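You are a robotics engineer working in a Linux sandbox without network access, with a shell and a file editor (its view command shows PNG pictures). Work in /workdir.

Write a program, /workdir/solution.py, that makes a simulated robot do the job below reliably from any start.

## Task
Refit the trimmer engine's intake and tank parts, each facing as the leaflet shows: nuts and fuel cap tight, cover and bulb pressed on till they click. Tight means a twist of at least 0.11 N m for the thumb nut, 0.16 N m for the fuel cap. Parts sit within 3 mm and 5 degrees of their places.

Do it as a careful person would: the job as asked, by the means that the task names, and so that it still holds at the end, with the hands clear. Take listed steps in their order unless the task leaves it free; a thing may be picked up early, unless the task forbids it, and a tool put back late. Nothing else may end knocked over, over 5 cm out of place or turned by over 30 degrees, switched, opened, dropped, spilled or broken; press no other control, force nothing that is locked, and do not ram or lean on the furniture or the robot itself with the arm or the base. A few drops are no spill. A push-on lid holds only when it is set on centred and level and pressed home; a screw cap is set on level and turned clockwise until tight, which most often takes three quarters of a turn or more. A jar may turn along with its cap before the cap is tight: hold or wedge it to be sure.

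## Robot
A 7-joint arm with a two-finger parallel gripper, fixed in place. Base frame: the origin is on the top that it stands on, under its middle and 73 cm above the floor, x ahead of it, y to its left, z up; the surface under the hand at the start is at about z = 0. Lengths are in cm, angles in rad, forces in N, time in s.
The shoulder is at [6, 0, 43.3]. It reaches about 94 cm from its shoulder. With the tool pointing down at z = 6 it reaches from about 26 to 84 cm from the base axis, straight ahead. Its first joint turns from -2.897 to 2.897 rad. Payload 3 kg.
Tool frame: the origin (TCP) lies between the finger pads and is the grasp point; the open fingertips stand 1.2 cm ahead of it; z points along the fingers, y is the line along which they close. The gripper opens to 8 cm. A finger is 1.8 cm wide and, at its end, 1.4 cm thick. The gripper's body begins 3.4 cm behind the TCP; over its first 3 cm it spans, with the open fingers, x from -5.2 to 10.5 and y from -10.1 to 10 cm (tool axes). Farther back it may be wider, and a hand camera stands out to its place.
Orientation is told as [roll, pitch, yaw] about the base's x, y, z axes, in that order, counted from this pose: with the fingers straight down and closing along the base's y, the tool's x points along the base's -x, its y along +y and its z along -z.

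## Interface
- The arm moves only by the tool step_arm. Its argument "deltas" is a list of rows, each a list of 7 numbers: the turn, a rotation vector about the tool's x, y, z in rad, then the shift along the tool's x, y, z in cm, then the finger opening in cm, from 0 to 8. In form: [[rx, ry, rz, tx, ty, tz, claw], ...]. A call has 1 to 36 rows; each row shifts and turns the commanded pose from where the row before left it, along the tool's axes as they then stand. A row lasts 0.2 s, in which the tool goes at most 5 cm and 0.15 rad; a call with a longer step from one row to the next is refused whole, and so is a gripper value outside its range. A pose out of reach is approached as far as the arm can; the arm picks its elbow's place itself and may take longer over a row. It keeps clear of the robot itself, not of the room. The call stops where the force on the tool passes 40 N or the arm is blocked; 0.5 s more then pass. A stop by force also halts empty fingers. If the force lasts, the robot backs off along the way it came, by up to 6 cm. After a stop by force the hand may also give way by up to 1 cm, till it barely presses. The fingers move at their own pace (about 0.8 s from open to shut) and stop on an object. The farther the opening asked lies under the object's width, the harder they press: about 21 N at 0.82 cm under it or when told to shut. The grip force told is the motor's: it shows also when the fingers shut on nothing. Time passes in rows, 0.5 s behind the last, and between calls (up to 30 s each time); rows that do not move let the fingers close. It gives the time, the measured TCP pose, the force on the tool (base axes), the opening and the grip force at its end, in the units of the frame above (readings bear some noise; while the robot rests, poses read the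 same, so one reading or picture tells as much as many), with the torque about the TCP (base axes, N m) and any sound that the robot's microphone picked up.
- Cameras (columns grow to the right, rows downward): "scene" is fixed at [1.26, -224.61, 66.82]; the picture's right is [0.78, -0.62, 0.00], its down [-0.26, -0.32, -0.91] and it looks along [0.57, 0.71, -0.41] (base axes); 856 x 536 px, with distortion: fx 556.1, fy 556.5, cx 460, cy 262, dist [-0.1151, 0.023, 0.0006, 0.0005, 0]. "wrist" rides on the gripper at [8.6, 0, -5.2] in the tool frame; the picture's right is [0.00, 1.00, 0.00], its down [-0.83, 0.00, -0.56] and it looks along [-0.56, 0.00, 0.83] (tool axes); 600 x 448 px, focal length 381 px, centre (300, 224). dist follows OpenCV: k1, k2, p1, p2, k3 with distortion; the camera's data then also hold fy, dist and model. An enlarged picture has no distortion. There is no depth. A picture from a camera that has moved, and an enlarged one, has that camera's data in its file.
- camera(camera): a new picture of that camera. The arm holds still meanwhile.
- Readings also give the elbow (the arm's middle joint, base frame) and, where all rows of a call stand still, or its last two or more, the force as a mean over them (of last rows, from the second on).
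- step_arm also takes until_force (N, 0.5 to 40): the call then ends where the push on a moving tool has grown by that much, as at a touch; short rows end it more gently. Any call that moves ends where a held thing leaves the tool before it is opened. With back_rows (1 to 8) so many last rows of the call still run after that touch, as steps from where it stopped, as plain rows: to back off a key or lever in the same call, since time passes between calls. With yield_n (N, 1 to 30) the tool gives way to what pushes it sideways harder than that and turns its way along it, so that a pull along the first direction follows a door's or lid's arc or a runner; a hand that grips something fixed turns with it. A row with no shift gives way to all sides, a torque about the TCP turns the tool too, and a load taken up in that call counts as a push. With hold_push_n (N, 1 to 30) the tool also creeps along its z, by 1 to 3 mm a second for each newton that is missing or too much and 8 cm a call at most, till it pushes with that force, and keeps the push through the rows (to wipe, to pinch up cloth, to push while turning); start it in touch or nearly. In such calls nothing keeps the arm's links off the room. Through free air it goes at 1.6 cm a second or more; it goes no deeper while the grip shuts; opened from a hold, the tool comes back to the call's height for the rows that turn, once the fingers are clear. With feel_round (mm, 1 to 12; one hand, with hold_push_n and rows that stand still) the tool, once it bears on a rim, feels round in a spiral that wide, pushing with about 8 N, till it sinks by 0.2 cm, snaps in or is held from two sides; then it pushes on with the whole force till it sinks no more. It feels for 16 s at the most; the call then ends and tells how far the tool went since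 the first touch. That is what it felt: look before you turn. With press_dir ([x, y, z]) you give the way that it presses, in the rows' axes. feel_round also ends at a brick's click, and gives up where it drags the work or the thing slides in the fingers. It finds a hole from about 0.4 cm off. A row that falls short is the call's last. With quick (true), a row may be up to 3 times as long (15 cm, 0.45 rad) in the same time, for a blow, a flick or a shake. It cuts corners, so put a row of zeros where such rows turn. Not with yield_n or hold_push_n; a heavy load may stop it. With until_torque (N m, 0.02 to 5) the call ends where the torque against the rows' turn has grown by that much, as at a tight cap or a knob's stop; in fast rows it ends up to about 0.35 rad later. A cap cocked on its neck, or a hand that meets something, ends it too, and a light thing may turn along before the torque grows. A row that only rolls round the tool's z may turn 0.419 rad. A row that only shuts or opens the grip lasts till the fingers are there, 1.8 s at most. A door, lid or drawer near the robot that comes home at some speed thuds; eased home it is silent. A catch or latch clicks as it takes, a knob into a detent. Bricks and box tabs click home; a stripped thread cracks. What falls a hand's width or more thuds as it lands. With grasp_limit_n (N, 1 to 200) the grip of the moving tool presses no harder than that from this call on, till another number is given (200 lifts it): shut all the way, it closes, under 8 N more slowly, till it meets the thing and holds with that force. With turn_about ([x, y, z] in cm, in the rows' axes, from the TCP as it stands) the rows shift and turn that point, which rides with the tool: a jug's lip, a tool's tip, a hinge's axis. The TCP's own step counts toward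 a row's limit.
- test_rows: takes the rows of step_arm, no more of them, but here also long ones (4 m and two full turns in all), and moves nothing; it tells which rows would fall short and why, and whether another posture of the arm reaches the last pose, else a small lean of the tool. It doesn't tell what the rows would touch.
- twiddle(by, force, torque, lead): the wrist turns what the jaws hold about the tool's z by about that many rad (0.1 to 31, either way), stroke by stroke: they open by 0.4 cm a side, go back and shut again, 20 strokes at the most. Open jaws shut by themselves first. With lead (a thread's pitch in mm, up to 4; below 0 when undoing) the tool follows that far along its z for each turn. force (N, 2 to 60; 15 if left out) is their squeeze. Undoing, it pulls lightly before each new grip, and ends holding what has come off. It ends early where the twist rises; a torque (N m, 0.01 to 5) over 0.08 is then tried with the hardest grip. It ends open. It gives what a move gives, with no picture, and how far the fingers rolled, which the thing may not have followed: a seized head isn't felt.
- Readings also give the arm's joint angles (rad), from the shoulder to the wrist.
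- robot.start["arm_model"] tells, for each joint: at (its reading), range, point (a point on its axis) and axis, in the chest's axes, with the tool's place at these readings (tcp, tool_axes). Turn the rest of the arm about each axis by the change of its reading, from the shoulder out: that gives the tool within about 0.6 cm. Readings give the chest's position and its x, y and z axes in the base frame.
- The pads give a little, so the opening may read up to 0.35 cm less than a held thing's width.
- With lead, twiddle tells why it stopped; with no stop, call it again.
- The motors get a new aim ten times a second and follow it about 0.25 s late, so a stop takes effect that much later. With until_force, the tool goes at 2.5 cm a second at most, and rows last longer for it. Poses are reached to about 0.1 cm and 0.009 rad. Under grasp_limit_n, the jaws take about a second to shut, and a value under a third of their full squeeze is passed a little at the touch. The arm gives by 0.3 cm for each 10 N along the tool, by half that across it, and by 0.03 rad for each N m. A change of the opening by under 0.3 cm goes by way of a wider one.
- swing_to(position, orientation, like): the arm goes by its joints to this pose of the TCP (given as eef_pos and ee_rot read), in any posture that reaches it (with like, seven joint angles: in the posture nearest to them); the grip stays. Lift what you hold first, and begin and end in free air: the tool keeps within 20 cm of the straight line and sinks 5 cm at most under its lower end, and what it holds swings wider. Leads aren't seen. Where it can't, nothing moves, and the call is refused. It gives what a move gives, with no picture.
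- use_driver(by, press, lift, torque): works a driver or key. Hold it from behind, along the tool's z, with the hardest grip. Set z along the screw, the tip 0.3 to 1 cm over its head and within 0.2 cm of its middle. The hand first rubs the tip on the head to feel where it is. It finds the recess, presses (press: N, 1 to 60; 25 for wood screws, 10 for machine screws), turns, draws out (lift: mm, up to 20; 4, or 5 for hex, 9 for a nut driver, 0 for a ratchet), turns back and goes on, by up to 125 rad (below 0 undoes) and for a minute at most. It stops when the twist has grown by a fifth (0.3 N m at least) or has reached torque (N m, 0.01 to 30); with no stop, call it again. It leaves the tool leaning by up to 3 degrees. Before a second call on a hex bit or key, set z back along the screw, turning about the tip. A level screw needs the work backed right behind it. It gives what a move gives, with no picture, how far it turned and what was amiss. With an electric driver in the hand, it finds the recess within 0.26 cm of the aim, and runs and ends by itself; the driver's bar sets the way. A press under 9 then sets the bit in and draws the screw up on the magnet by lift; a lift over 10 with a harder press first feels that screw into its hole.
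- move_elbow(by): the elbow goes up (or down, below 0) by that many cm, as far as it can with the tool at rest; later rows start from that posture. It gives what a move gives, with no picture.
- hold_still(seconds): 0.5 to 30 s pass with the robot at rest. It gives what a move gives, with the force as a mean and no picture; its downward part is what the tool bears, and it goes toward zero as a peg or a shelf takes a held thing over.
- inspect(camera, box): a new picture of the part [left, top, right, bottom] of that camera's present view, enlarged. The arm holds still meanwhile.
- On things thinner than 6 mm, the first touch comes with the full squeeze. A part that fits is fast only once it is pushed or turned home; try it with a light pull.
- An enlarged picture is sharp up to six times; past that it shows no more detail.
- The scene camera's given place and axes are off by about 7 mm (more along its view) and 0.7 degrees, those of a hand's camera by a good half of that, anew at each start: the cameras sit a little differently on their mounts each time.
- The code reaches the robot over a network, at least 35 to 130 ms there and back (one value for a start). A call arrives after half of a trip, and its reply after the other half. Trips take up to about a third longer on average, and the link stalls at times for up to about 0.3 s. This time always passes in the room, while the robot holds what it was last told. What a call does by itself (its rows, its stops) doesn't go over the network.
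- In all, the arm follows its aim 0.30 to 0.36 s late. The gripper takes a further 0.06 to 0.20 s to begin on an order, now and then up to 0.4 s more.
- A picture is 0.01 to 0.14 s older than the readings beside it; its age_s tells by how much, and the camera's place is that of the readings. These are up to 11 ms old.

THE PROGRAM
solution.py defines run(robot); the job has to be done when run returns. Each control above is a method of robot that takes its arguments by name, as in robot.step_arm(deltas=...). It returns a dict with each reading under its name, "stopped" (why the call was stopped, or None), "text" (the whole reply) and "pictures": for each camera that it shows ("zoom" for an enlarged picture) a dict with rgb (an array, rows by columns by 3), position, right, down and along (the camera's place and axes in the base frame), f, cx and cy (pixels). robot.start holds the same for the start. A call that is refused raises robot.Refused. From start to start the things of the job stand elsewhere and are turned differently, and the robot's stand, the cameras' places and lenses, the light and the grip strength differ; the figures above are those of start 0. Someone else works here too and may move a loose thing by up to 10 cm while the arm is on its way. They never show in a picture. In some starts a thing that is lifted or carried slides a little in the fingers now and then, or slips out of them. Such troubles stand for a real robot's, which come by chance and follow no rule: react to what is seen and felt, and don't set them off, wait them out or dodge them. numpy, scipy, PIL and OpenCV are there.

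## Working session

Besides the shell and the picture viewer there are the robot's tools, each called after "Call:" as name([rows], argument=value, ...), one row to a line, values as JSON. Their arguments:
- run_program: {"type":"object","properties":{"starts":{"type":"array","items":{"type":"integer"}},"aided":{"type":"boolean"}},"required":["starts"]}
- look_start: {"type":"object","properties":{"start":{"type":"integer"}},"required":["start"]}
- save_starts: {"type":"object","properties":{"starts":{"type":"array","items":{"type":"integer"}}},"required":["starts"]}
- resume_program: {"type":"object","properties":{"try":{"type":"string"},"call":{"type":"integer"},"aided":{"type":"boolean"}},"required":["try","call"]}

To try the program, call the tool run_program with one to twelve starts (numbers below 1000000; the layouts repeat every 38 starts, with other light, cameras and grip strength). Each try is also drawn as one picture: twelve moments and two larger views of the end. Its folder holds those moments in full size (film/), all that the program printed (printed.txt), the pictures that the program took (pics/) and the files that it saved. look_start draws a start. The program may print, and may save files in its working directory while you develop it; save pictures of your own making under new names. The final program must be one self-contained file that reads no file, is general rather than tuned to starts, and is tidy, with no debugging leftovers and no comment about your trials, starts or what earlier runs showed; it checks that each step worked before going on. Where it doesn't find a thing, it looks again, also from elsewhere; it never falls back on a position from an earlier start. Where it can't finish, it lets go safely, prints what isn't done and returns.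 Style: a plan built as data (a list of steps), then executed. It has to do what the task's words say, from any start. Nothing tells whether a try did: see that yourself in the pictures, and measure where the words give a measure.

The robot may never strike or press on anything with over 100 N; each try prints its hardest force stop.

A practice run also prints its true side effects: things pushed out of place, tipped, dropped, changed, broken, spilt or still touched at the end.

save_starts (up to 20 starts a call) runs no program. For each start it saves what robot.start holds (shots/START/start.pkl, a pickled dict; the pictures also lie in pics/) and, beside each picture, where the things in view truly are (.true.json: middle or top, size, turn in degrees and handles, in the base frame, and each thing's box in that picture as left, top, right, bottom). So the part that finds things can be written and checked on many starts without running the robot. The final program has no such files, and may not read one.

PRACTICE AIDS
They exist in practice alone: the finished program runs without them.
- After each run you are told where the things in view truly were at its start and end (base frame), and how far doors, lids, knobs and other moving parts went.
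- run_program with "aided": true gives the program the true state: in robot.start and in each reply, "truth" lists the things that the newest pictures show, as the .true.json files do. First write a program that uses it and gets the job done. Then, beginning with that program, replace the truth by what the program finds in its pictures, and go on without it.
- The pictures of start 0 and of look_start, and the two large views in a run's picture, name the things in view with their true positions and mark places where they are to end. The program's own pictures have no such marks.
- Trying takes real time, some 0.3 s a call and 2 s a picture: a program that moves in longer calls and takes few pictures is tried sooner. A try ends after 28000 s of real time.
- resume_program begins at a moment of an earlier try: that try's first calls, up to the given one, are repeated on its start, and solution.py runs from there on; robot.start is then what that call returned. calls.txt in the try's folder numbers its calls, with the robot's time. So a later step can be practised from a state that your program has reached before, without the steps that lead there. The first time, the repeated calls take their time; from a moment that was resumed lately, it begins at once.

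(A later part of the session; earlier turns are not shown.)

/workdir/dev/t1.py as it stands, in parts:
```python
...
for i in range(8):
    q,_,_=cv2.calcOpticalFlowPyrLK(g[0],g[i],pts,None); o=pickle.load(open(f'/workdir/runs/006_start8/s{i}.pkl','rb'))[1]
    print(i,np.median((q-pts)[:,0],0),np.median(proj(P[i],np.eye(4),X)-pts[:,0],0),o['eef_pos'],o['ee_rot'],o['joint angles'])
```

```bash
cd /workdir && cat src/d_view.py src/f_arm.py
```

```text
# ---------------------------------------------------------------- pictures

STEP = 0.5          # pixels between the samples taken across an edge
CLEAR_EDGE = 4.0    # contrast per pixel from which on an edge counts in full
DIRECTIONS = 12


class Lens:
    """What has to be put right in the hand camera's told pose."""

    def __init__(self):
        self.shift, self.turn = np.zeros(3), np.eye(3)   # against the tool's readings, in base axes
        self.nominal = np.eye(4)                         # the told camera in the tool's frame
        self.mount = np.eye(4)                           # the true camera in the told one's frame

    def steadied(self, told):
        result = shifted(told, -self.shift)
        result[:3, :3] = self.turn.T @ told[:3, :3]
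        return result

    def compare(self, pairs):
        """Learn how told camera poses follow from tool readings."""
        first = pairs[0][0][:3, :3].T @ pairs[0][1][:3, :3]
        rows = np.vstack([np.c_[tool[:3, :3], np.eye(3)] for tool, _ in pairs] + [0.3 * np.eye(6)[3:]])
        gaps = [np.c_[told[:3, 3] - tool[:3, 3],
                      Rotation.from_matrix(told[:3, :3] @ (tool[:3, :3] @ first).T).as_rotvec()]
                for tool, told in pairs]
        shifts, turns = np.linalg.lstsq(rows, np.vstack(gaps + [np.zeros((3, 2))]), rcond=None)[0].T
        self.nominal = pose(shifts[:3], turns[:3])
        self.nominal[:3, :3] = self.nominal[:3, :3] @ first
        self.shift, self.turn = shifts[3:], pose(turn=turns[3:])[:3, :3]


class View:
    """A picture of the hand camera, taken with the fingers at some gap."""

    def __init__(self, picture, lens, gap):
        self.rgb = np.ascontiguousarray(picture["rgb"][..., :3]).astype(np.float32)
        self.tones = 16 * np.sqrt(cv2.GaussianBlur(self.rgb, (0, 0), 0.9) + 6)
        self.told = pose(picture["position"])
        axes = np.column_stack([picture[name] for name in ("right", "down", "along")])
        self.told[:3, :3] = Rotation.from_matrix(axes).as_matrix()
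        self.lens, self.gap = lens, gap
        self.focal = float(picture["f"])
        self.centre = np.array([picture["cx"], picture["cy"]]) - 0.5
        self.size = np.array(self.rgb.shape[1::-1])

    @property
    def camera(self):
        return self.lens.steadied(self.told) @ self.lens.mount

    @property
    def tool(self):
        return self.lens.steadied(self.told) @ inverse(self.lens.nominal)

    def pixels(self, points):
        local = apply(inverse(self.camera), points)
        return self.focal * local[..., :2] / np.maximum(local[..., 2:], 1e-2) + self.centre

    def on_level(self, pixels, height):
        """The points at a height that these pixels show."""
        pixels = np.atleast_2d(pixels)
        rays = np.c_[(pixels - self.centre) / self.focal, np.ones(len(pixels))] @ self.camera[:3, :3].T
        eye = self.camera[:3, 3]
        return eye + rays * (height - eye[2]) / np.minimum(rays[:, 2:], -1e-3)

    def scale(self, point):
        """Pixels to the cm at a point."""
        return self.focal / max(apply(inverse(self.camera), point)[2], 5.0)

    def shows(self, points, margin=3):
        pixels, to_tool = self.pixels(points), inverse(self.tool)
        inside = ((pixels > margin) & (pixels < self.size - 1 - margin)).all(1)
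        return inside & ~hidden(fingers(self.gap), apply(to_tool, points), apply(to_tool, self.camera[:3, 3]))

    def outline(self, shape, frame):
        """The shape's edge points that this picture shows, and points a little farther along each edge."""
        eye = apply(inverse(frame), self.camera[:3, 3])
        edges = np.vstack([piece.edges(eye) for piece in shape])
        edges = edges[~hidden(shape, edges[:, :3], eye) & self.shows(apply(frame, edges[:, :3]))]
        return apply(frame, edges[:, :3]), apply(frame, edges[:, :3] + 0.01 * edges[:, 3:])

    @cached_property
    def edge_maps(self):
        """For each direction, how clearly an edge runs that way at each pixel (0 to 1)."""
        right, down = (cv2.Sobel(self.tones, -1, *order) / 8 for order in ((1, 0), (0, 1)))
        rr, rd, dd = (right * right).sum(2), (right * down).sum(2), (down * down).sum(2)
        maps = []
        for angle in np.arange(DIRECTIONS) * np.pi / DIRECTIONS:
            cos, sin = float(np.cos(angle)), float(np.sin(angle))
            along = np.maximum(cos * cos * rr + 2 * cos * sin * rd + sin * sin * dd, 0)
            rise = np.maximum(np.sqrt(np.maximum(rr + dd - along, 0)) - 2 * np.sqrt(along) - 0.7, 0)
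            maps.append(rise / (rise + CLEAR_EDGE))
        return maps


def sample(image, pixels):
    pixels = pixels.astype(np.float32)
    return cv2.remap(image, pixels[..., 0], pixels[..., 1], cv2.INTER_LINEAR, borderMode=cv2.BORDER_REPLICATE)


class Trace:
    """A shape's visible edge points, each matched to the likeliest edge within some cm of it."""

    def __init__(self, view, shape, frame, tolerance):
        self.points, ahead = view.outline(shape, frame)
        self.pulls, self.misses, self.weights = np.zeros((0, 3)), np.zeros(0), np.zeros(0)
        if not len(self.points):
            return
        scale = view.scale(self.points.mean(0))
        spread = max(tolerance * scale, 1.0)
        pixels = view.pixels(self.points)
        along = view.pixels(ahead) - pixels
        along /= np.linalg.norm(along, axis=1, keepdims=True) + 1e-12
        across = np.c_[-along[:, 1], along[:, 0]]
        reach = int((3 * spread + 3) / STEP)
        steps = STEP * np.arange(-reach, reach + 1)
        lines = pixels[:, None] + steps[:, None] * across[:, None]
        before, on, after = (sample(view.tones, lines + side * along[:, None]) for side in (-1.5, 0, 1.5))
        mean = (before + on + after) / 3
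        rise = np.linalg.norm(mean[:, 2:] - mean[:, :-2], axis=2) / (2 * STEP)
        askew = np.linalg.norm(after - before, axis=2)[:, 1:-1] / 3
        contrast = cv2.GaussianBlur(np.maximum(rise - askew, 0), (5, 1), 1.0)
        misses, strength = self.peaks(contrast, steps[2:-2], spread)
        self.misses, self.weights = misses / scale, strength / (1 + (misses / spread) ** 2) ** 2
        local = apply(inverse(view.camera), self.points)
        pulls = view.focal / local[:, 2:] * np.c_[across, -(across * local[:, :2]).sum(1) / local[:, 2]]
        self.pulls = pulls @ view.camera[:3, :3].T / scale

    @staticmethod
    def peaks(contrast, away, spread):
        left, here, right = contrast[:, :-2], contrast[:, 1:-1], contrast[:, 2:]
        tops = (here >= left) & (here > right) & (here > 0.35 * cv2.dilate(here, np.ones((1, 21))))
        merit = tops * here / (here + 2 * CLEAR_EDGE) / (1 + (away / (2 * spread)) ** 2)
        best = np.arange(len(here)), merit.argmax(1)
        left, here, right = left[best], here[best], right[best]
        between = np.clip((right - left) / np.maximum(4 * here - 2 * left - 2 * right, 1e-6), -1, 1)
        return away[best[1]] + STEP * between, np.clip((here - 1) / (CLEAR_EDGE - 1), 0, 1) * (merit[best] > 0)

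    def slopes(self, pivot):
        """How the edge points move across their edges as the shape shifts and turns in a frame."""
        pulls = self.pulls @ pivot[:3, :3]
        return np.c_[pulls, np.cross(apply(inverse(pivot), self.points), pulls)]


def support(view, shape, frame):
    """The share of a shape's edges that the picture bears out."""
    weights = Trace(view, shape, frame, 0.05).weights
    return float(weights.sum() / max(len(weights), 30))


def sweep(view, shape, frame, ranges, pivot=None, grain=0.1):
    """The best pose on a grid of shifts and turns about a pivot."""
    pivot = frame if pivot is None else pivot
    points, ahead = (apply(inverse(pivot), some) for some in view.outline(shape, frame))
    if len(points) < 10:
        return frame
    points, ahead = points[::len(points) // 200 + 1], ahead[::len(points) // 200 + 1]
    steps = np.repeat([grain, grain / np.linalg.norm(points, axis=1).mean()], 3)
    axes = [step * np.arange(-round(span / step), round(span / step) + 1) for span, step in zip(ranges, steps)]
    shifts, turns = np.array(list(product(*axes[:3]))), list(product(*axes[3:]))
    slack = max(grain * view.scale(apply(pivot, points.mean(0))), 1.0)
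    patch = np.ones((2 * int(slack / 2) + 1,) * 2)
    maps = np.array([np.pad(cv2.GaussianBlur(cv2.dilate(one, patch), (0, 0), slack / 2.5), 1)
                     for one in view.edge_maps])
    best, result = -1.0, frame
    for turn in turns:
        turned = pivot @ pose(turn=turn)
        along = view.pixels(apply(turned, ahead)) - view.pixels(apply(turned, points))
        direction = np.rint(np.arctan2(along[:, 1], along[:, 0]) * DIRECTIONS / np.pi).astype(int) % DIRECTIONS
        pixels = view.pixels(apply(turned, points) + (shifts @ pivot[:3, :3].T)[:, None])
        pixels = np.clip(np.rint(pixels) + 1, 0, view.size + 1).astype(int)
        scores = maps[direction, pixels[..., 1], pixels[..., 0]].mean(1)
        if scores.max() > best:
            best, result = scores.max(), pivot @ pose(shifts[scores.argmax()], turn) @ inverse(pivot) @ frame
    return result


def refine(views, shape, frame, spreads, pivot=None):
    """Fit a pose to the edges; `spreads` tells how far it may be off along and about the pivot's axes."""
    pivot = frame if pivot is None else pivot
    own, change = inverse(pivot) @ frame, np.zeros(6)
    stiffness = np.diag((0.06 / np.maximum(spreads, 1e-5)) ** 2)
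    for tolerance in (0.12, 0.09, 0.06, 0.045, 0.035, 0.03, 0.03):
        moved = pivot @ pose(change[:3], change[3:])
        normal, pull = stiffness.copy(), -stiffness @ change
        for view in views:
            trace = Trace(view, shape, moved @ own, tolerance)
            slopes = trace.slopes(moved)
            normal += slopes.T @ (slopes * trace.weights[:, None])
            pull += slopes.T @ (trace.weights * trace.misses)
        change += np.linalg.solve(normal, pull)
    return pivot @ pose(change[:3], change[3:]) @ own


def calibrate(views, lens, shape, frame, tolerances):
    """Fit the camera's mount and the pose of a level thing together."""
    stiffness = np.diag((0.12 / np.array([0.3, 0.3, 0.5, 0.007, 0.007, 0.007, 9, 9, 9, 1])) ** 2)
    for tolerance in tolerances:
        normal, pull = stiffness.copy(), -stiffness @ np.r_[offset(np.eye(4), lens.mount), np.zeros(4)]
        for view in views:
            trace = Trace(view, shape, frame, tolerance)
            slopes = np.c_[-trace.slopes(view.camera), trace.slopes(frame)[:, [0, 1, 2, 5]]]
            normal += slopes.T @ (slopes * trace.weights[:, None])
            pull += slopes.T @ (trace.weights * trace.misses)
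        change = np.linalg.solve(normal, pull)
        lens.mount = lens.mount @ pose(change[:3], change[3:6])
        frame = frame @ upright(change[6:9], change[9])
    return frame


# ---------------------------------------------------------------- the arm

SHOULDER = np.array([6.0, 0.0, 43.3])
ROLL_MIDDLE, ROLL_RANGE = 0.785, 2.6    # the hand's yaw against the arm's heading


class Trouble(Exception):
    """A step did not go as planned."""


def heading(place):
    return float(np.arctan2(place[1] - SHOULDER[1], place[0] - SHOULDER[0]))


def roll_of(tool):
    """How far the wrist is rolled from the middle of its range."""
    return wrap(yaw_of(tool) - heading(tool[:3, 3]) - ROLL_MIDDLE)


def stretch(tool):
    """The distance from the shoulder to the wrist."""
    flange = tool[:3, 3] - 20.7 * tool[:3, 2] - SHOULDER
    along = flange @ tool[:3, 2]
    return float(np.hypot(along, np.linalg.norm(flange - along * tool[:3, 2]) - 8.8))


def comfortable(tool):
    return 25.0 < stretch(tool) < 70.3 and abs(roll_of(tool)) < ROLL_RANGE


def between(start, end, pace):
    """Poses along a straight line, at most `pace` cm apart, turning the way the wrist allows."""
    yaws = [heading(tool[:3, 3]) + ROLL_MIDDLE + roll_of(tool) for tool in (start, end)]
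    first, last = (np.r_[tool[:3, 3], yaw, offset(upright(tool[:3, 3], yaw), tool @ FINGERS_DOWN)[3:]]
                   for tool, yaw in zip((start, end), yaws))
    way = last - first
    count = int(max(np.linalg.norm(way[:3]) / pace, (abs(way[3]) + np.linalg.norm(way[4:])) / 0.14)) + 1
    stations = (first + way * (step + 1) / count for step in range(count))
    return [upright(at[:3], at[3]) @ pose(turn=at[4:]) @ FINGERS_DOWN for at in stations]


class Arm:
    def __init__(self, robot):
        self.robot, self.opening = robot, 8.0
        self.note(robot.start)

    def note(self, reply):
        self.reply = reply
        self.tool = pose(reply["eef_pos"], Rotation.from_euler("xyz", reply["ee_rot"]).as_rotvec()) @ FINGERS_DOWN
        self.gap = float(reply["finger_gap"])
        return reply

    @property
    def place(self):
        return self.tool[:3, 3]

    def rows(self, targets, pace):
        rows, here = [], self.tool
        for target in targets:
            for there in between(here, target, pace):
                step, here = offset(here, there), there
                rows.append([*map(float, step[3:]), *map(float, step[:3]), self.opening])
        return rows

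    def still(self, count):
        return [[0.0] * 6 + [self.opening] for _ in range(count)]

    def send(self, rows, **options):
        """Run rows; tells why they were stopped, or None."""
        for first in range(0, len(rows), 36):
            reply = self.note(self.robot.step_arm(deltas=rows[first:first + 36], **options))
            if reply["stopped"]:
                return reply["stopped"]
            if "out of reach" in reply["text"]:
                return "out of reach"
        return None

    def go(self, *targets, pace=3.5, rest=3, **options):
        return self.send(self.rows(targets, pace) + self.still(rest), **options)

    def settle(self, target, within=0.05, point=(0, 0, 1), **options):
        """Nudge the tool until a point that rides with it reads right."""
        for attempt in range(7):
            error = offset(self.tool, target)
            miss = apply(target, point) - apply(self.tool, point)
            if np.linalg.norm(miss * (1, 1, 0.5)) < within * (1 + 0.1 * attempt) and np.abs(error[3:]).max() < 0.012:
                break
            error *= 1.0 if np.linalg.norm(miss) > 0.2 else 0.7
            if self.go(self.tool @ pose(error[:3], error[3:]), pace=0.5, rest=2, **options):
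                break

    def grip(self, opening, **options):
        self.opening = float(np.clip(opening, 0, 8))
        return self.send(self.still(3), **options)

    def reaches(self, *targets):
        rows, here = [], self.tool
        for target in targets:
            stations = between(here, target, 3.5)
            for there in stations[5::6] + stations[-1:]:
                step, here = offset(here, there), there
                rows.append([*map(float, step[3:]), *map(float, step[:3]), self.opening])
        return "every row is in reach" in self.robot.test_rows(deltas=rows[:36])["text"]


class Eyes:
    def __init__(self, robot, arm):
        self.robot, self.arm, self.lens = robot, arm, Lens()
        self.pairs = []
        self.first = self.wide()
        self.lens.compare(self.pairs)

    def view(self, picture):
        view = View(picture, self.lens, self.arm.gap)
        self.pairs.append((self.arm.tool, view.told))
        return view

    def wide(self):
        return self.view(self.robot.camera(camera="wrist")["pictures"]["wrist"])

    def close(self, points, margin):
        """An enlarged picture that holds these points and so many cm round them."""
        local = apply(inverse(self.arm.tool @ self.lens.nominal @ self.lens.mount), points)
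        scales = self.first.focal / np.maximum(local[:, 2:], 3.0)
        size = self.first.size
        low = np.clip(((local[:, :2] - margin) * scales).min(0) + self.first.centre, 0, size)
        high = np.clip(((local[:, :2] + margin) * scales).max(0) + self.first.centre, 0, size)
        half = size / 2 * np.clip(max(((high - low) / size).max(), scales.mean() / 60), 1 / 6, 0.98)
        middle = np.clip((low + high) / 2, half, size - half)
        box = [int(round(value)) for value in (*(middle - half), *(middle + half))]
        return self.view(self.robot.inspect(camera="wrist", box=box)["pictures"]["zoom"])

    def study(self, shape, frame, margin=1.0):
        eye = apply(inverse(frame), (self.arm.tool @ self.lens.nominal)[:3, 3])
        return self.close(apply(frame, np.vstack([piece.edges(eye)[:, :3] for piece in shape])), margin)

    def aimed(self, point, distance, yaw, pitch):
        """The tool's pose from which the camera looks at a point."""
        camera = tool_pose((0, 0, 0), yaw, pitch) @ self.lens.nominal
        return tool_pose(point - distance * camera[:3, 2] - camera[:3, 3], yaw, pitch)
```

```bash
cd /workdir && cat dev/exp_common.py dev/exp1.py dev/exp2.py dev/mont.py
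```

```text
import pickle
np.set_printoptions(suppress=True,precision=3,linewidth=170)
LOG=open('log.txt','w')
def log(*a): print(*a,file=LOG,flush=True)
_n=[0]
def draw(tag,view,shape,frame):
    im=(255*(view.rgb/255)**.8).astype(np.uint8)
    for u in view.pixels(view.outline(shape,frame)[0]): cv2.circle(im,tuple((u*16).astype(int)),12,(255,0,255),-1,cv2.LINE_AA,4)
    cv2.putText(im,tag,(4,16),0,.55,(255,255,0),1,cv2.LINE_AA); _n[0]+=1; cv2.imwrite(f'd{_n[0]:03d}_{tag.split()[0]}.jpg',im[...,::-1])
_note=Arm.note
SKIP=('time','eef_pos','ee_rot','force','ft_torque','finger_gap','gripper_force','joint angles','elbow','chest','joints allow','mean force')
def note(self,r):
    log('    .',r['time'],r['eef_pos'],r['ee_rot'],'F',r.get('mean force',r['force']),'T',r['ft_torque'],'g',r['finger_gap'],r['gripper_force'],'q3',r['joint angles'][2],[l for l in r['text'].split('\n') if not l.startswith(SKIP)] or '')
    return _note(self,r)
Arm.note=note
TRUE={GASKET:(38,-15,3),SPACER:(37.47,0.01,1.2),CARBURETTOR:(28.96,-7.78,1.2),CHOKE:(43.19,-9.84,3),AIR_BOX:(25.45,4.25,1.2)}
def travel(arm,t,z=24):
    a=shifted(arm.tool,UP*max(z-arm.place[2],0)); b=shifted(t,UP*max(z-t[2,3],0)); return arm.go(a,b,t)
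def run(robot):
    arm=Arm(robot); eyes=Eyes(robot,arm); E=upright((46.15,20.3,11),np.pi/4)
    views=[]
    mid=apply(E,(0,-7,0))
    for y,p,d in ((-1.5,0.55,30),(-1.5,0,26),(0,0,26),(0.8,0.55,30),(1.57,-0.15,26),(2.7,0,26)):
        t=eyes.aimed(mid,d,np.pi/4+y,p); log(stretch(t),roll_of(t),arm.reaches(t)); travel(arm,t)
        views+=[eyes.study(INTAKE,E,1.2),eyes.study(TANK,E,1.2)]
    for y in (2.7,1.57,0):
        travel(arm,tool_pose(apply(E,(0,0,10)),np.pi/4+y),21); views.append(eyes.study(INTAKE,E))
    for y in (0,1.57):
        travel(arm,tool_pose(apply(E,(0,-14.3,6)),np.pi/4+y),21); views.append(eyes.study(TANK,E))
    eyes.lens.compare(eyes.pairs)
    E=calibrate(views,eyes.lens,ENGINE.shape,E,(.4,.3,.3,.2,.2,.1,.1,.06,.06,.04,.04,.03,.03,.03))
    log('E',E[:3,3],np.degrees(yaw_of(E)),offset(np.eye(4),eyes.lens.mount).tolist(),[round(support(v,ENGINE.shape,E),2) for v in views])
    for v in views: draw('cal',v,ENGINE.shape,E)
    pickle.dump((E,eyes.lens.__dict__),open('cal.pkl','wb'))
    z=0
    for part,p in TRUE.items():
        F=upright(p,np.pi/4); pitch=0.3 if part is AIR_BOX else 0
        def grasp(F): return tool_pose(F[:3,3]+UP*(part.tips+1.2*np.cos(pitch)+0.9*abs(np.sin(pitch))),yaw_of(F)+part.across,pitch)
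        arm.opening=part.width+1.6
        travel(arm,shifted(grasp(F),UP*5))
        v=eyes.study(part.shape,F); F=refine([v],part.shape,sweep(v,part.shape,F,(.5,.5,0,0,0,.1)),(.3,.3,.1,0,0,.1)); draw('lie',v,part.shape,F)
        log(part.name,F[:3,3],np.degrees(yaw_of(F)),support(v,part.shape,F),stretch(grasp(F)))
        arm.go(shifted(grasp(F),UP*1),pace=1); arm.go(grasp(F),pace=.2,until_force=5); arm.settle(grasp(F),.08,until_force=5); arm.grip(0)
        H=inverse(arm.tool)@F
        def inhand(H):
            v=eyes.study(part.shape,arm.tool@H); P=v.tool
            G=refine([v],part.shape,sweep(v,part.shape,P@H,(.5,.1,.5,0,.25,0),P),(.3,.1,.3,.02,.1,.02),P); draw('hand',v,part.shape,G)
            H2=inverse(P)@G; log('inhand',H2[:3,3],offset(H,H2),support(v,part.shape,G),'tool-read',offset(arm.tool,P)); return H2
        arm.go(shifted(arm.tool,UP*4),pace=1); H=inhand(H)
        S=E@pose((0,0,z)); at=lambda h:E@pose((0,0,h))@inverse(H)
        travel(arm,at(8.3)); H=inhand(H)
        arm.go(at(7.1),pace=.4); arm.settle(at(7.1),.04); H=inhand(H)
        st=arm.go(shifted(arm.tool,-UP*.9),pace=.07,until_force=3)
        if st: log('FAIL'); inhand(H); return
        low=max(z-.1,6.8-3.1-H[2,3])
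        st=arm.go(shifted(arm.tool,-UP*(6.2-low)),pace=.15,until_force=5); inhand(H)
        log('release at',((arm.tool@H)[2,3]-S[2,3]))
        arm.grip(part.width+1.2); arm.go(shifted(arm.tool,UP*(20.5-arm.place[2])),pace=1.5); arm.grip(8)
        v=eyes.study(part.shape,S,2); G=refine([v],part.shape,sweep(v,part.shape,S,(0,0,2,0,0,0)),(.05,.05,.3,.03,.03,.03)); draw('seat',v,part.shape,G)
        log('seated',offset(S,G),support(v,part.shape,G)); z+=part.height
Arm.note=_note
def run(robot):
    arm=Arm(robot); cmd=[arm.tool.copy()]
    def go(*ts,pace=3.5,rest=2,**k):
        rows=[];here=cmd[0]
        for t in ts:
            for there in between(here,t,pace):
                s=offset(here,there); s=np.r_[s[:3].round(2),s[3:].round(3)]; here=here@pose(s[:3],s[3:]); rows.append([*map(float,s[3:]),*map(float,s[:3]),8])
        arm.send(rows+arm.still(rest),**k); cmd[0]=here
        return err()
    def err(): return np.rint(np.r_[(arm.place-cmd[0][:3,3])*100,offset(cmd[0],arm.tool)[3:]*1000]).astype(int)
    T=tool_pose((46.15,20.3,24),np.pi/4); S=lambda *d:shifted(T,d)
    log('arrive',go(S(0,0,2)))
    for k in range(4): log('far',go(tool_pose((38,-15,20+k),.5*k,.1*k)),go(T))
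    for name,k in (('plain',{}),('until',dict(until_force=5)),('quick',dict(quick=True)),('yield',dict(yield_n=8))):
        for pace in (.03,.1,.4):
            out=[];J=[]
            for i in range(4):
                for z in (.4,0): out.append(go(S(0,0,z),pace=pace,**k)); J.append(arm.reply['joint angles'])
            out=np.array(out); log(name,pace,out.mean(0).round(1),out.std(0).round(1),np.array(J)[1::2].std(0)*1000)
            if pace==.1: log(out[:,:3].tolist())
    for i in range(12):
        e=go(S(0,0,-.03*i),rest=0); log(e,arm.reply['eef_pos'],arm.reply['joint angles'])
import sys
from PIL import Image
def mont(files,out='/workdir/pics/m.png',cols=2,scale=1):
    ims=[Image.open(f).convert('RGB') if isinstance(f,str) else Image.fromarray(f) for f in files]
    ims=[i.resize((int(i.width*scale),int(i.height*scale)),Image.LANCZOS) for i in ims] if scale!=1 else ims
    w=max(i.width for i in ims);h=max(i.height for i in ims)
    W=Image.new('RGB',(w*cols,h*((len(ims)+cols-1)//cols)))
    for k,i in enumerate(ims): W.paste(i,(w*(k%cols),h*(k//cols)))
    W.save(out)
if __name__=='__main__': mont(sys.argv[3:],cols=int(sys.argv[1]),scale=float(sys.argv[2]))
```

```bash
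cd /workdir && ls runs/007_start8 runs/006_start8 runs/005_start2 | head -120; cat runs/007_start8/log.txt | cut -c1-220 | tail -50
```

```text
runs/005_start2:
calls.txt
film
film.png
pics
printed.txt
solution.py

runs/006_start8:
calls.txt
e0.pkl
e0.png
e0_stud.pkl
e0_stud.png
e0_tank.pkl
e0_tank.png
e1.pkl
e1.png
e1_stud.pkl
e1_stud.png
e1_tank.pkl
e1_tank.png
e2.pkl
e2.png
e2_stud.pkl
e2_stud.png
e2_tank.pkl
e2_tank.png
e3.pkl
e3.png
e3_stud.pkl
e3_stud.png
e3_tank.pkl
e3_tank.png
e4.pkl
e4.png
e4_stud.pkl
e4_stud.png
e4_tank.pkl
e4_tank.png
e5.pkl
e5.png
e5_stud.pkl
e5_stud.png
e5_tank.pkl
e5_tank.png
e6.pkl
e6.png
e6_stud.pkl
e6_stud.png
e6_tank.pkl
e6_tank.png
e7.pkl
e7.png
e7_stud.pkl
e7_stud.png
e7_tank.pkl
e7_tank.png
e8.pkl
e8.png
e8_stud.pkl
e8_stud.png
e8_tank.pkl
e8_tank.png
f0.pkl
f0.png
f1.5.pkl
f1.5.png
f3.pkl
f3.png
f5.pkl
f5.png
f8.pkl
f8.png
film
film.png
l0.pkl
l0.png
l0_box.pkl
l0_box.png
l0_carb.pkl
l0_carb.png
l0_choke.pkl
l0_choke.png
l0_gasket.pkl
l0_gasket.png
l0_spacer.pkl
l0_spacer.png
l1.pkl
l1.png
l1_box.pkl
l1_box.png
l1_carb.pkl
l1_carb.png
l1_choke.pkl
l1_choke.png
l1_gasket.pkl
l1_gasket.png
l1_spacer.pkl
l1_spacer.png
l2.pkl
l2.png
l2_box.pkl
l2_box.png
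l2_carb.pkl
l2_carb.png
l2_choke.pkl
l2_choke.png
l2_gasket.pkl
l2_gasket.png
l2_spacer.pkl
l2_spacer.png
pics
printed.txt
r0.pkl
r0.png
r0_bulb.pkl
r0_bulb.png
r0_cap.pkl
r0_cap.png
    . 0.0 [47.51, 9.82, 31.65] [0.0, 0.0, 0.0] F [0.5, 0.6, -0.2] T [-0.02, 0.0, -0.02] g 8.0 0.0 q3 0.042 
48.874115876653654 -1.7712395850092597 True
    . 3.9 [53.71, 13.27, 31.99] [-0.002, 0.548, -0.716] F [0.11, 0.14, 0.03] T [-0.06, 0.01, 0.02] g 8.0 0.1 q3 0.007 
36.58036024916519 -1.9432802091504562 True
    . 6.9 [46.6, 19.37, 27.51] [0.002, 0.002, -0.717] F [0.18, 0.28, -0.22] T [-0.03, 0.04, 0.02] g 8.0 0.0 q3 0.136 
33.86544081189951 -0.26854865481944445 True
    . 11.0 [46.96, 11.25, 27.27] [0.003, 0.0, 0.789] F [0.14, 0.0, -0.06] T [-0.01, 0.03, 0.02] g 8.0 0.1 q3 -0.005 
45.95717883602568 0.406544644251964 True
    . 15.0 [50.87, 18.69, 32.28] [-0.003, 0.553, 1.58] F [0.22, 0.01, 0.3] T [0.01, 0.02, 0.0] g 8.0 0.1 q3 0.138 
44.991048847742675 1.3883811062923979 True
    . 19.1 [56.74, 9.55, 26.23] [-0.005, -0.152, 2.358] F [0.01, 0.03, -0.23] T [0.01, -0.01, 0.02] g 8.0 0.0 q3 0.08 
45.03652626243747 2.3731262796937136 True
    . 23.1 [56.97, 16.92, 27.38] [0.007, -0.007, -2.801] F [-0.08, 0.14, 0.11] T [0.01, -0.01, -0.04] g 8.0 0.1 q3 0.223 
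    . 25.8 [46.03, 20.34, 21.16] [0.0, -0.001, -2.792] F [-0.11, 0.01, -0.25] T [-0.01, 0.0, -0.03] g 8.0 0.1 q3 0.283 
    . 29.4 [46.12, 20.44, 20.75] [-0.003, 0.0, 2.36] F [-0.03, -0.1, -0.01] T [-0.01, 0.02, 0.02] g 8.0 0.1 q3 0.161 
    . 33.6 [46.17, 20.29, 20.98] [-0.004, -0.002, 0.782] F [-0.01, -0.09, 0.03] T [-0.01, 0.02, 0.03] g 8.0 0.0 q3 -0.003 
    . 36.6 [56.08, 10.2, 16.78] [0.003, 0.002, 0.785] F [-0.06, 0.07, -0.06] T [0.03, -0.03, 0.0] g 8.0 0.2 q3 -0.115 
    . 41.2 [56.33, 10.15, 17.21] [-0.002, -0.002, 2.354] F [0.22, -0.22, -0.1] T [-0.03, -0.02, 0.0] g 8.0 0.1 q3 0.087 
E [46.165 20.303 10.999] 45.087033147910496 [-0.13213049651376643, 0.05995943275530255, -0.3118759071929368, -0.00034917591224429233, 0.004461966674419703, -0.0038647409055522003] [0.84, 0.8, 0.72, 0.7, 0.82, 0.72, 0.82,
    . 47.5 [38.06, -15.09, 8.69] [-0.002, -0.003, 0.785] F [0.52, -0.06, -0.25] T [-0.01, 0.01, -0.02] g 4.8 0.1 q3 0.049 
intake gasket [ 38.092 -14.947   2.955] 45.155929835206855 0.8894481907932561 32.68740170968497
    . 50.0 [37.94, -14.82, 4.48] [0.007, 0.0, 0.786] F [0.07, -0.06, 0.13] T [0.05, -0.01, -0.03] g 4.8 0.3 q3 0.073 
    . 52.4 [38.19, -15.12, 3.68] [-0.002, -0.003, 0.794] F [0.06, -0.1, 0.04] T [-0.03, -0.03, -0.01] g 4.8 0.1 q3 0.075 
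    . 53.7 [38.02, -14.93, 3.59] [-0.005, 0.005, 0.785] F [0.16, -0.17, -0.01] T [-0.02, 0.0, -0.02] g 4.8 0.1 q3 0.066 
    . 55.3 [38.02, -14.94, 3.59] [-0.005, 0.005, 0.785] F [-0.29, 0.21, 0.4] T [-0.02, -0.01, 0.01] g 3.12 32.1 q3 0.066 
    . 57.6 [38.26, -14.78, 7.54] [-0.005, 0.005, 0.785] F [-0.08, 0.0, 0.27] T [-0.02, 0.0, 0.01] g 3.12 31.9 q3 0.038 
inhand [-0.078 -0.003  0.615] [ 0.029  0.049  0.019  0.002 -0.002 -0.   ] 0.8489383421193318 tool-read [-0.007 -0.001 -0.001  0.    -0.    -0.001]
    . 62.7 [46.02, 20.19, 20.06] [-0.005, 0.005, 0.785] F [0.25, 0.36, -0.08] T [0.0, 0.02, 0.02] g 3.12 31.4 q3 0.178 
inhand [ 0.014 -0.004  0.585] [-0.092  0.     0.031  0.005 -0.013  0.   ] 0.7765828014624546 tool-read [ 0.009  0.013 -0.019  0.001  0.    -0.001]
    . 65.0 [46.08, 20.29, 18.54] [-0.012, 0.021, 0.785] F [0.29, -0.07, 0.04] T [-0.01, 0.0, -0.01] g 3.12 31.3 q3 0.157 
    . 66.4 [46.07, 20.29, 18.65] [-0.012, 0.021, 0.785] F [0.15, -0.15, 0.19] T [0.01, 0.0, 0.03] g 3.12 32.6 q3 0.159 
    . 67.7 [46.1, 20.36, 18.69] [-0.012, 0.021, 0.776] F [-0.07, -0.02, -0.19] T [-0.04, 0.0, -0.01] g 3.12 32.3 q3 0.157 
    . 69.1 [46.19, 20.32, 18.69] [-0.012, 0.021, 0.785] F [0.01, -0.13, 0.27] T [-0.01, -0.02, -0.03] g 3.12 32.4 q3 0.159 
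inhand [-0.077 -0.002  0.62 ] [ 0.09   0.001 -0.036  0.002  0.008  0.   ] 0.7363686562712423 tool-read [-0.012 -0.003 -0.002 -0.     0.    -0.   ]
    . 71.5 [46.3, 20.32, 18.34] [-0.012, 0.021, 0.785] F [0.1, 0.7, 0.3] T [0.01, -0.02, -0.02] g 3.12 32.0 q3 0.155 ["stopped in row 9: the force on the tool changed by as much as was asked; the commanded pose now lies 
FAIL
inhand [-0.075 -0.004  0.617] [-0.002 -0.001  0.003  0.002  0.002  0.   ] 0.7577092521757921 tool-read [-0.008 -0.037 -0.007  0.    -0.001 -0.   ]
```

View /workdir/start0/pics/000_wrist.png

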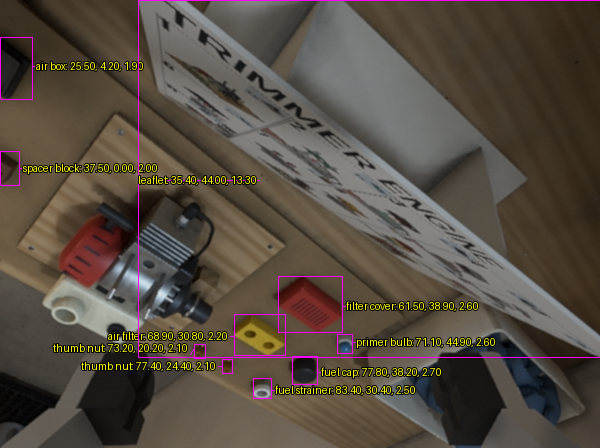

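View /workdir/start0/pics/000_scene.png

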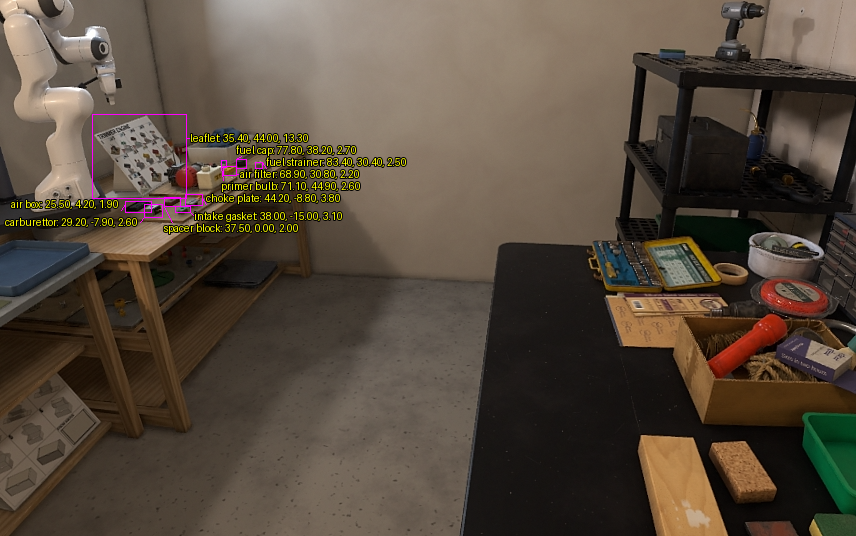

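```bash
cd /workdir && R=runs/006_start8; ls $R/*.png | tr '\n' ' ' | sed 's#runs/006_start8/##g'; python3 dev/mont.py 3 1 $R/e0.png $R/e4.png $R/l0.png $R/r0.png $R/e6_stud.png $R/e6_tank.png
```

```text
e0.png e0_stud.png e0_tank.png e1.png e1_stud.png e1_tank.png e2.png e2_stud.png e2_tank.png e3.png e3_stud.png e3_tank.png e4.png e4_stud.png e4_tank.png e5.png e5_stud.png e5_tank.png e6.png e6_stud.png e6_tank.png e7.png e7_stud.png e7_tank.png e8.png e8_stud.png e8_tank.png f0.png f1.5.png f3.png f5.png f8.png film.png l0.png l0_box.png l0_carb.png l0_choke.png l0_gasket.png l0_spacer.png l1.png l1_box.png l1_carb.png l1_choke.png l1_gasket.png l1_spacer.png l2.png l2_box.png l2_carb.png l2_choke.png l2_gasket.png l2_spacer.png r0.png r0_bulb.png r0_cap.png r0_cover.png r0_filter.png r0_nut.png r0_strainer.png r1.png r1_bulb.png r1_cap.png r1_cover.png r1_filter.png r1_nut.png r1_strainer.png r2.png r2_bulb.png r2_cap.png r2_cover.png r2_filter.png r2_nut.png r2_strainer.png s0.png s1.png s2.png s3.png s4.png s5.png s6.png s7.png t0.png t0_neck.png t0_seat.png 
```

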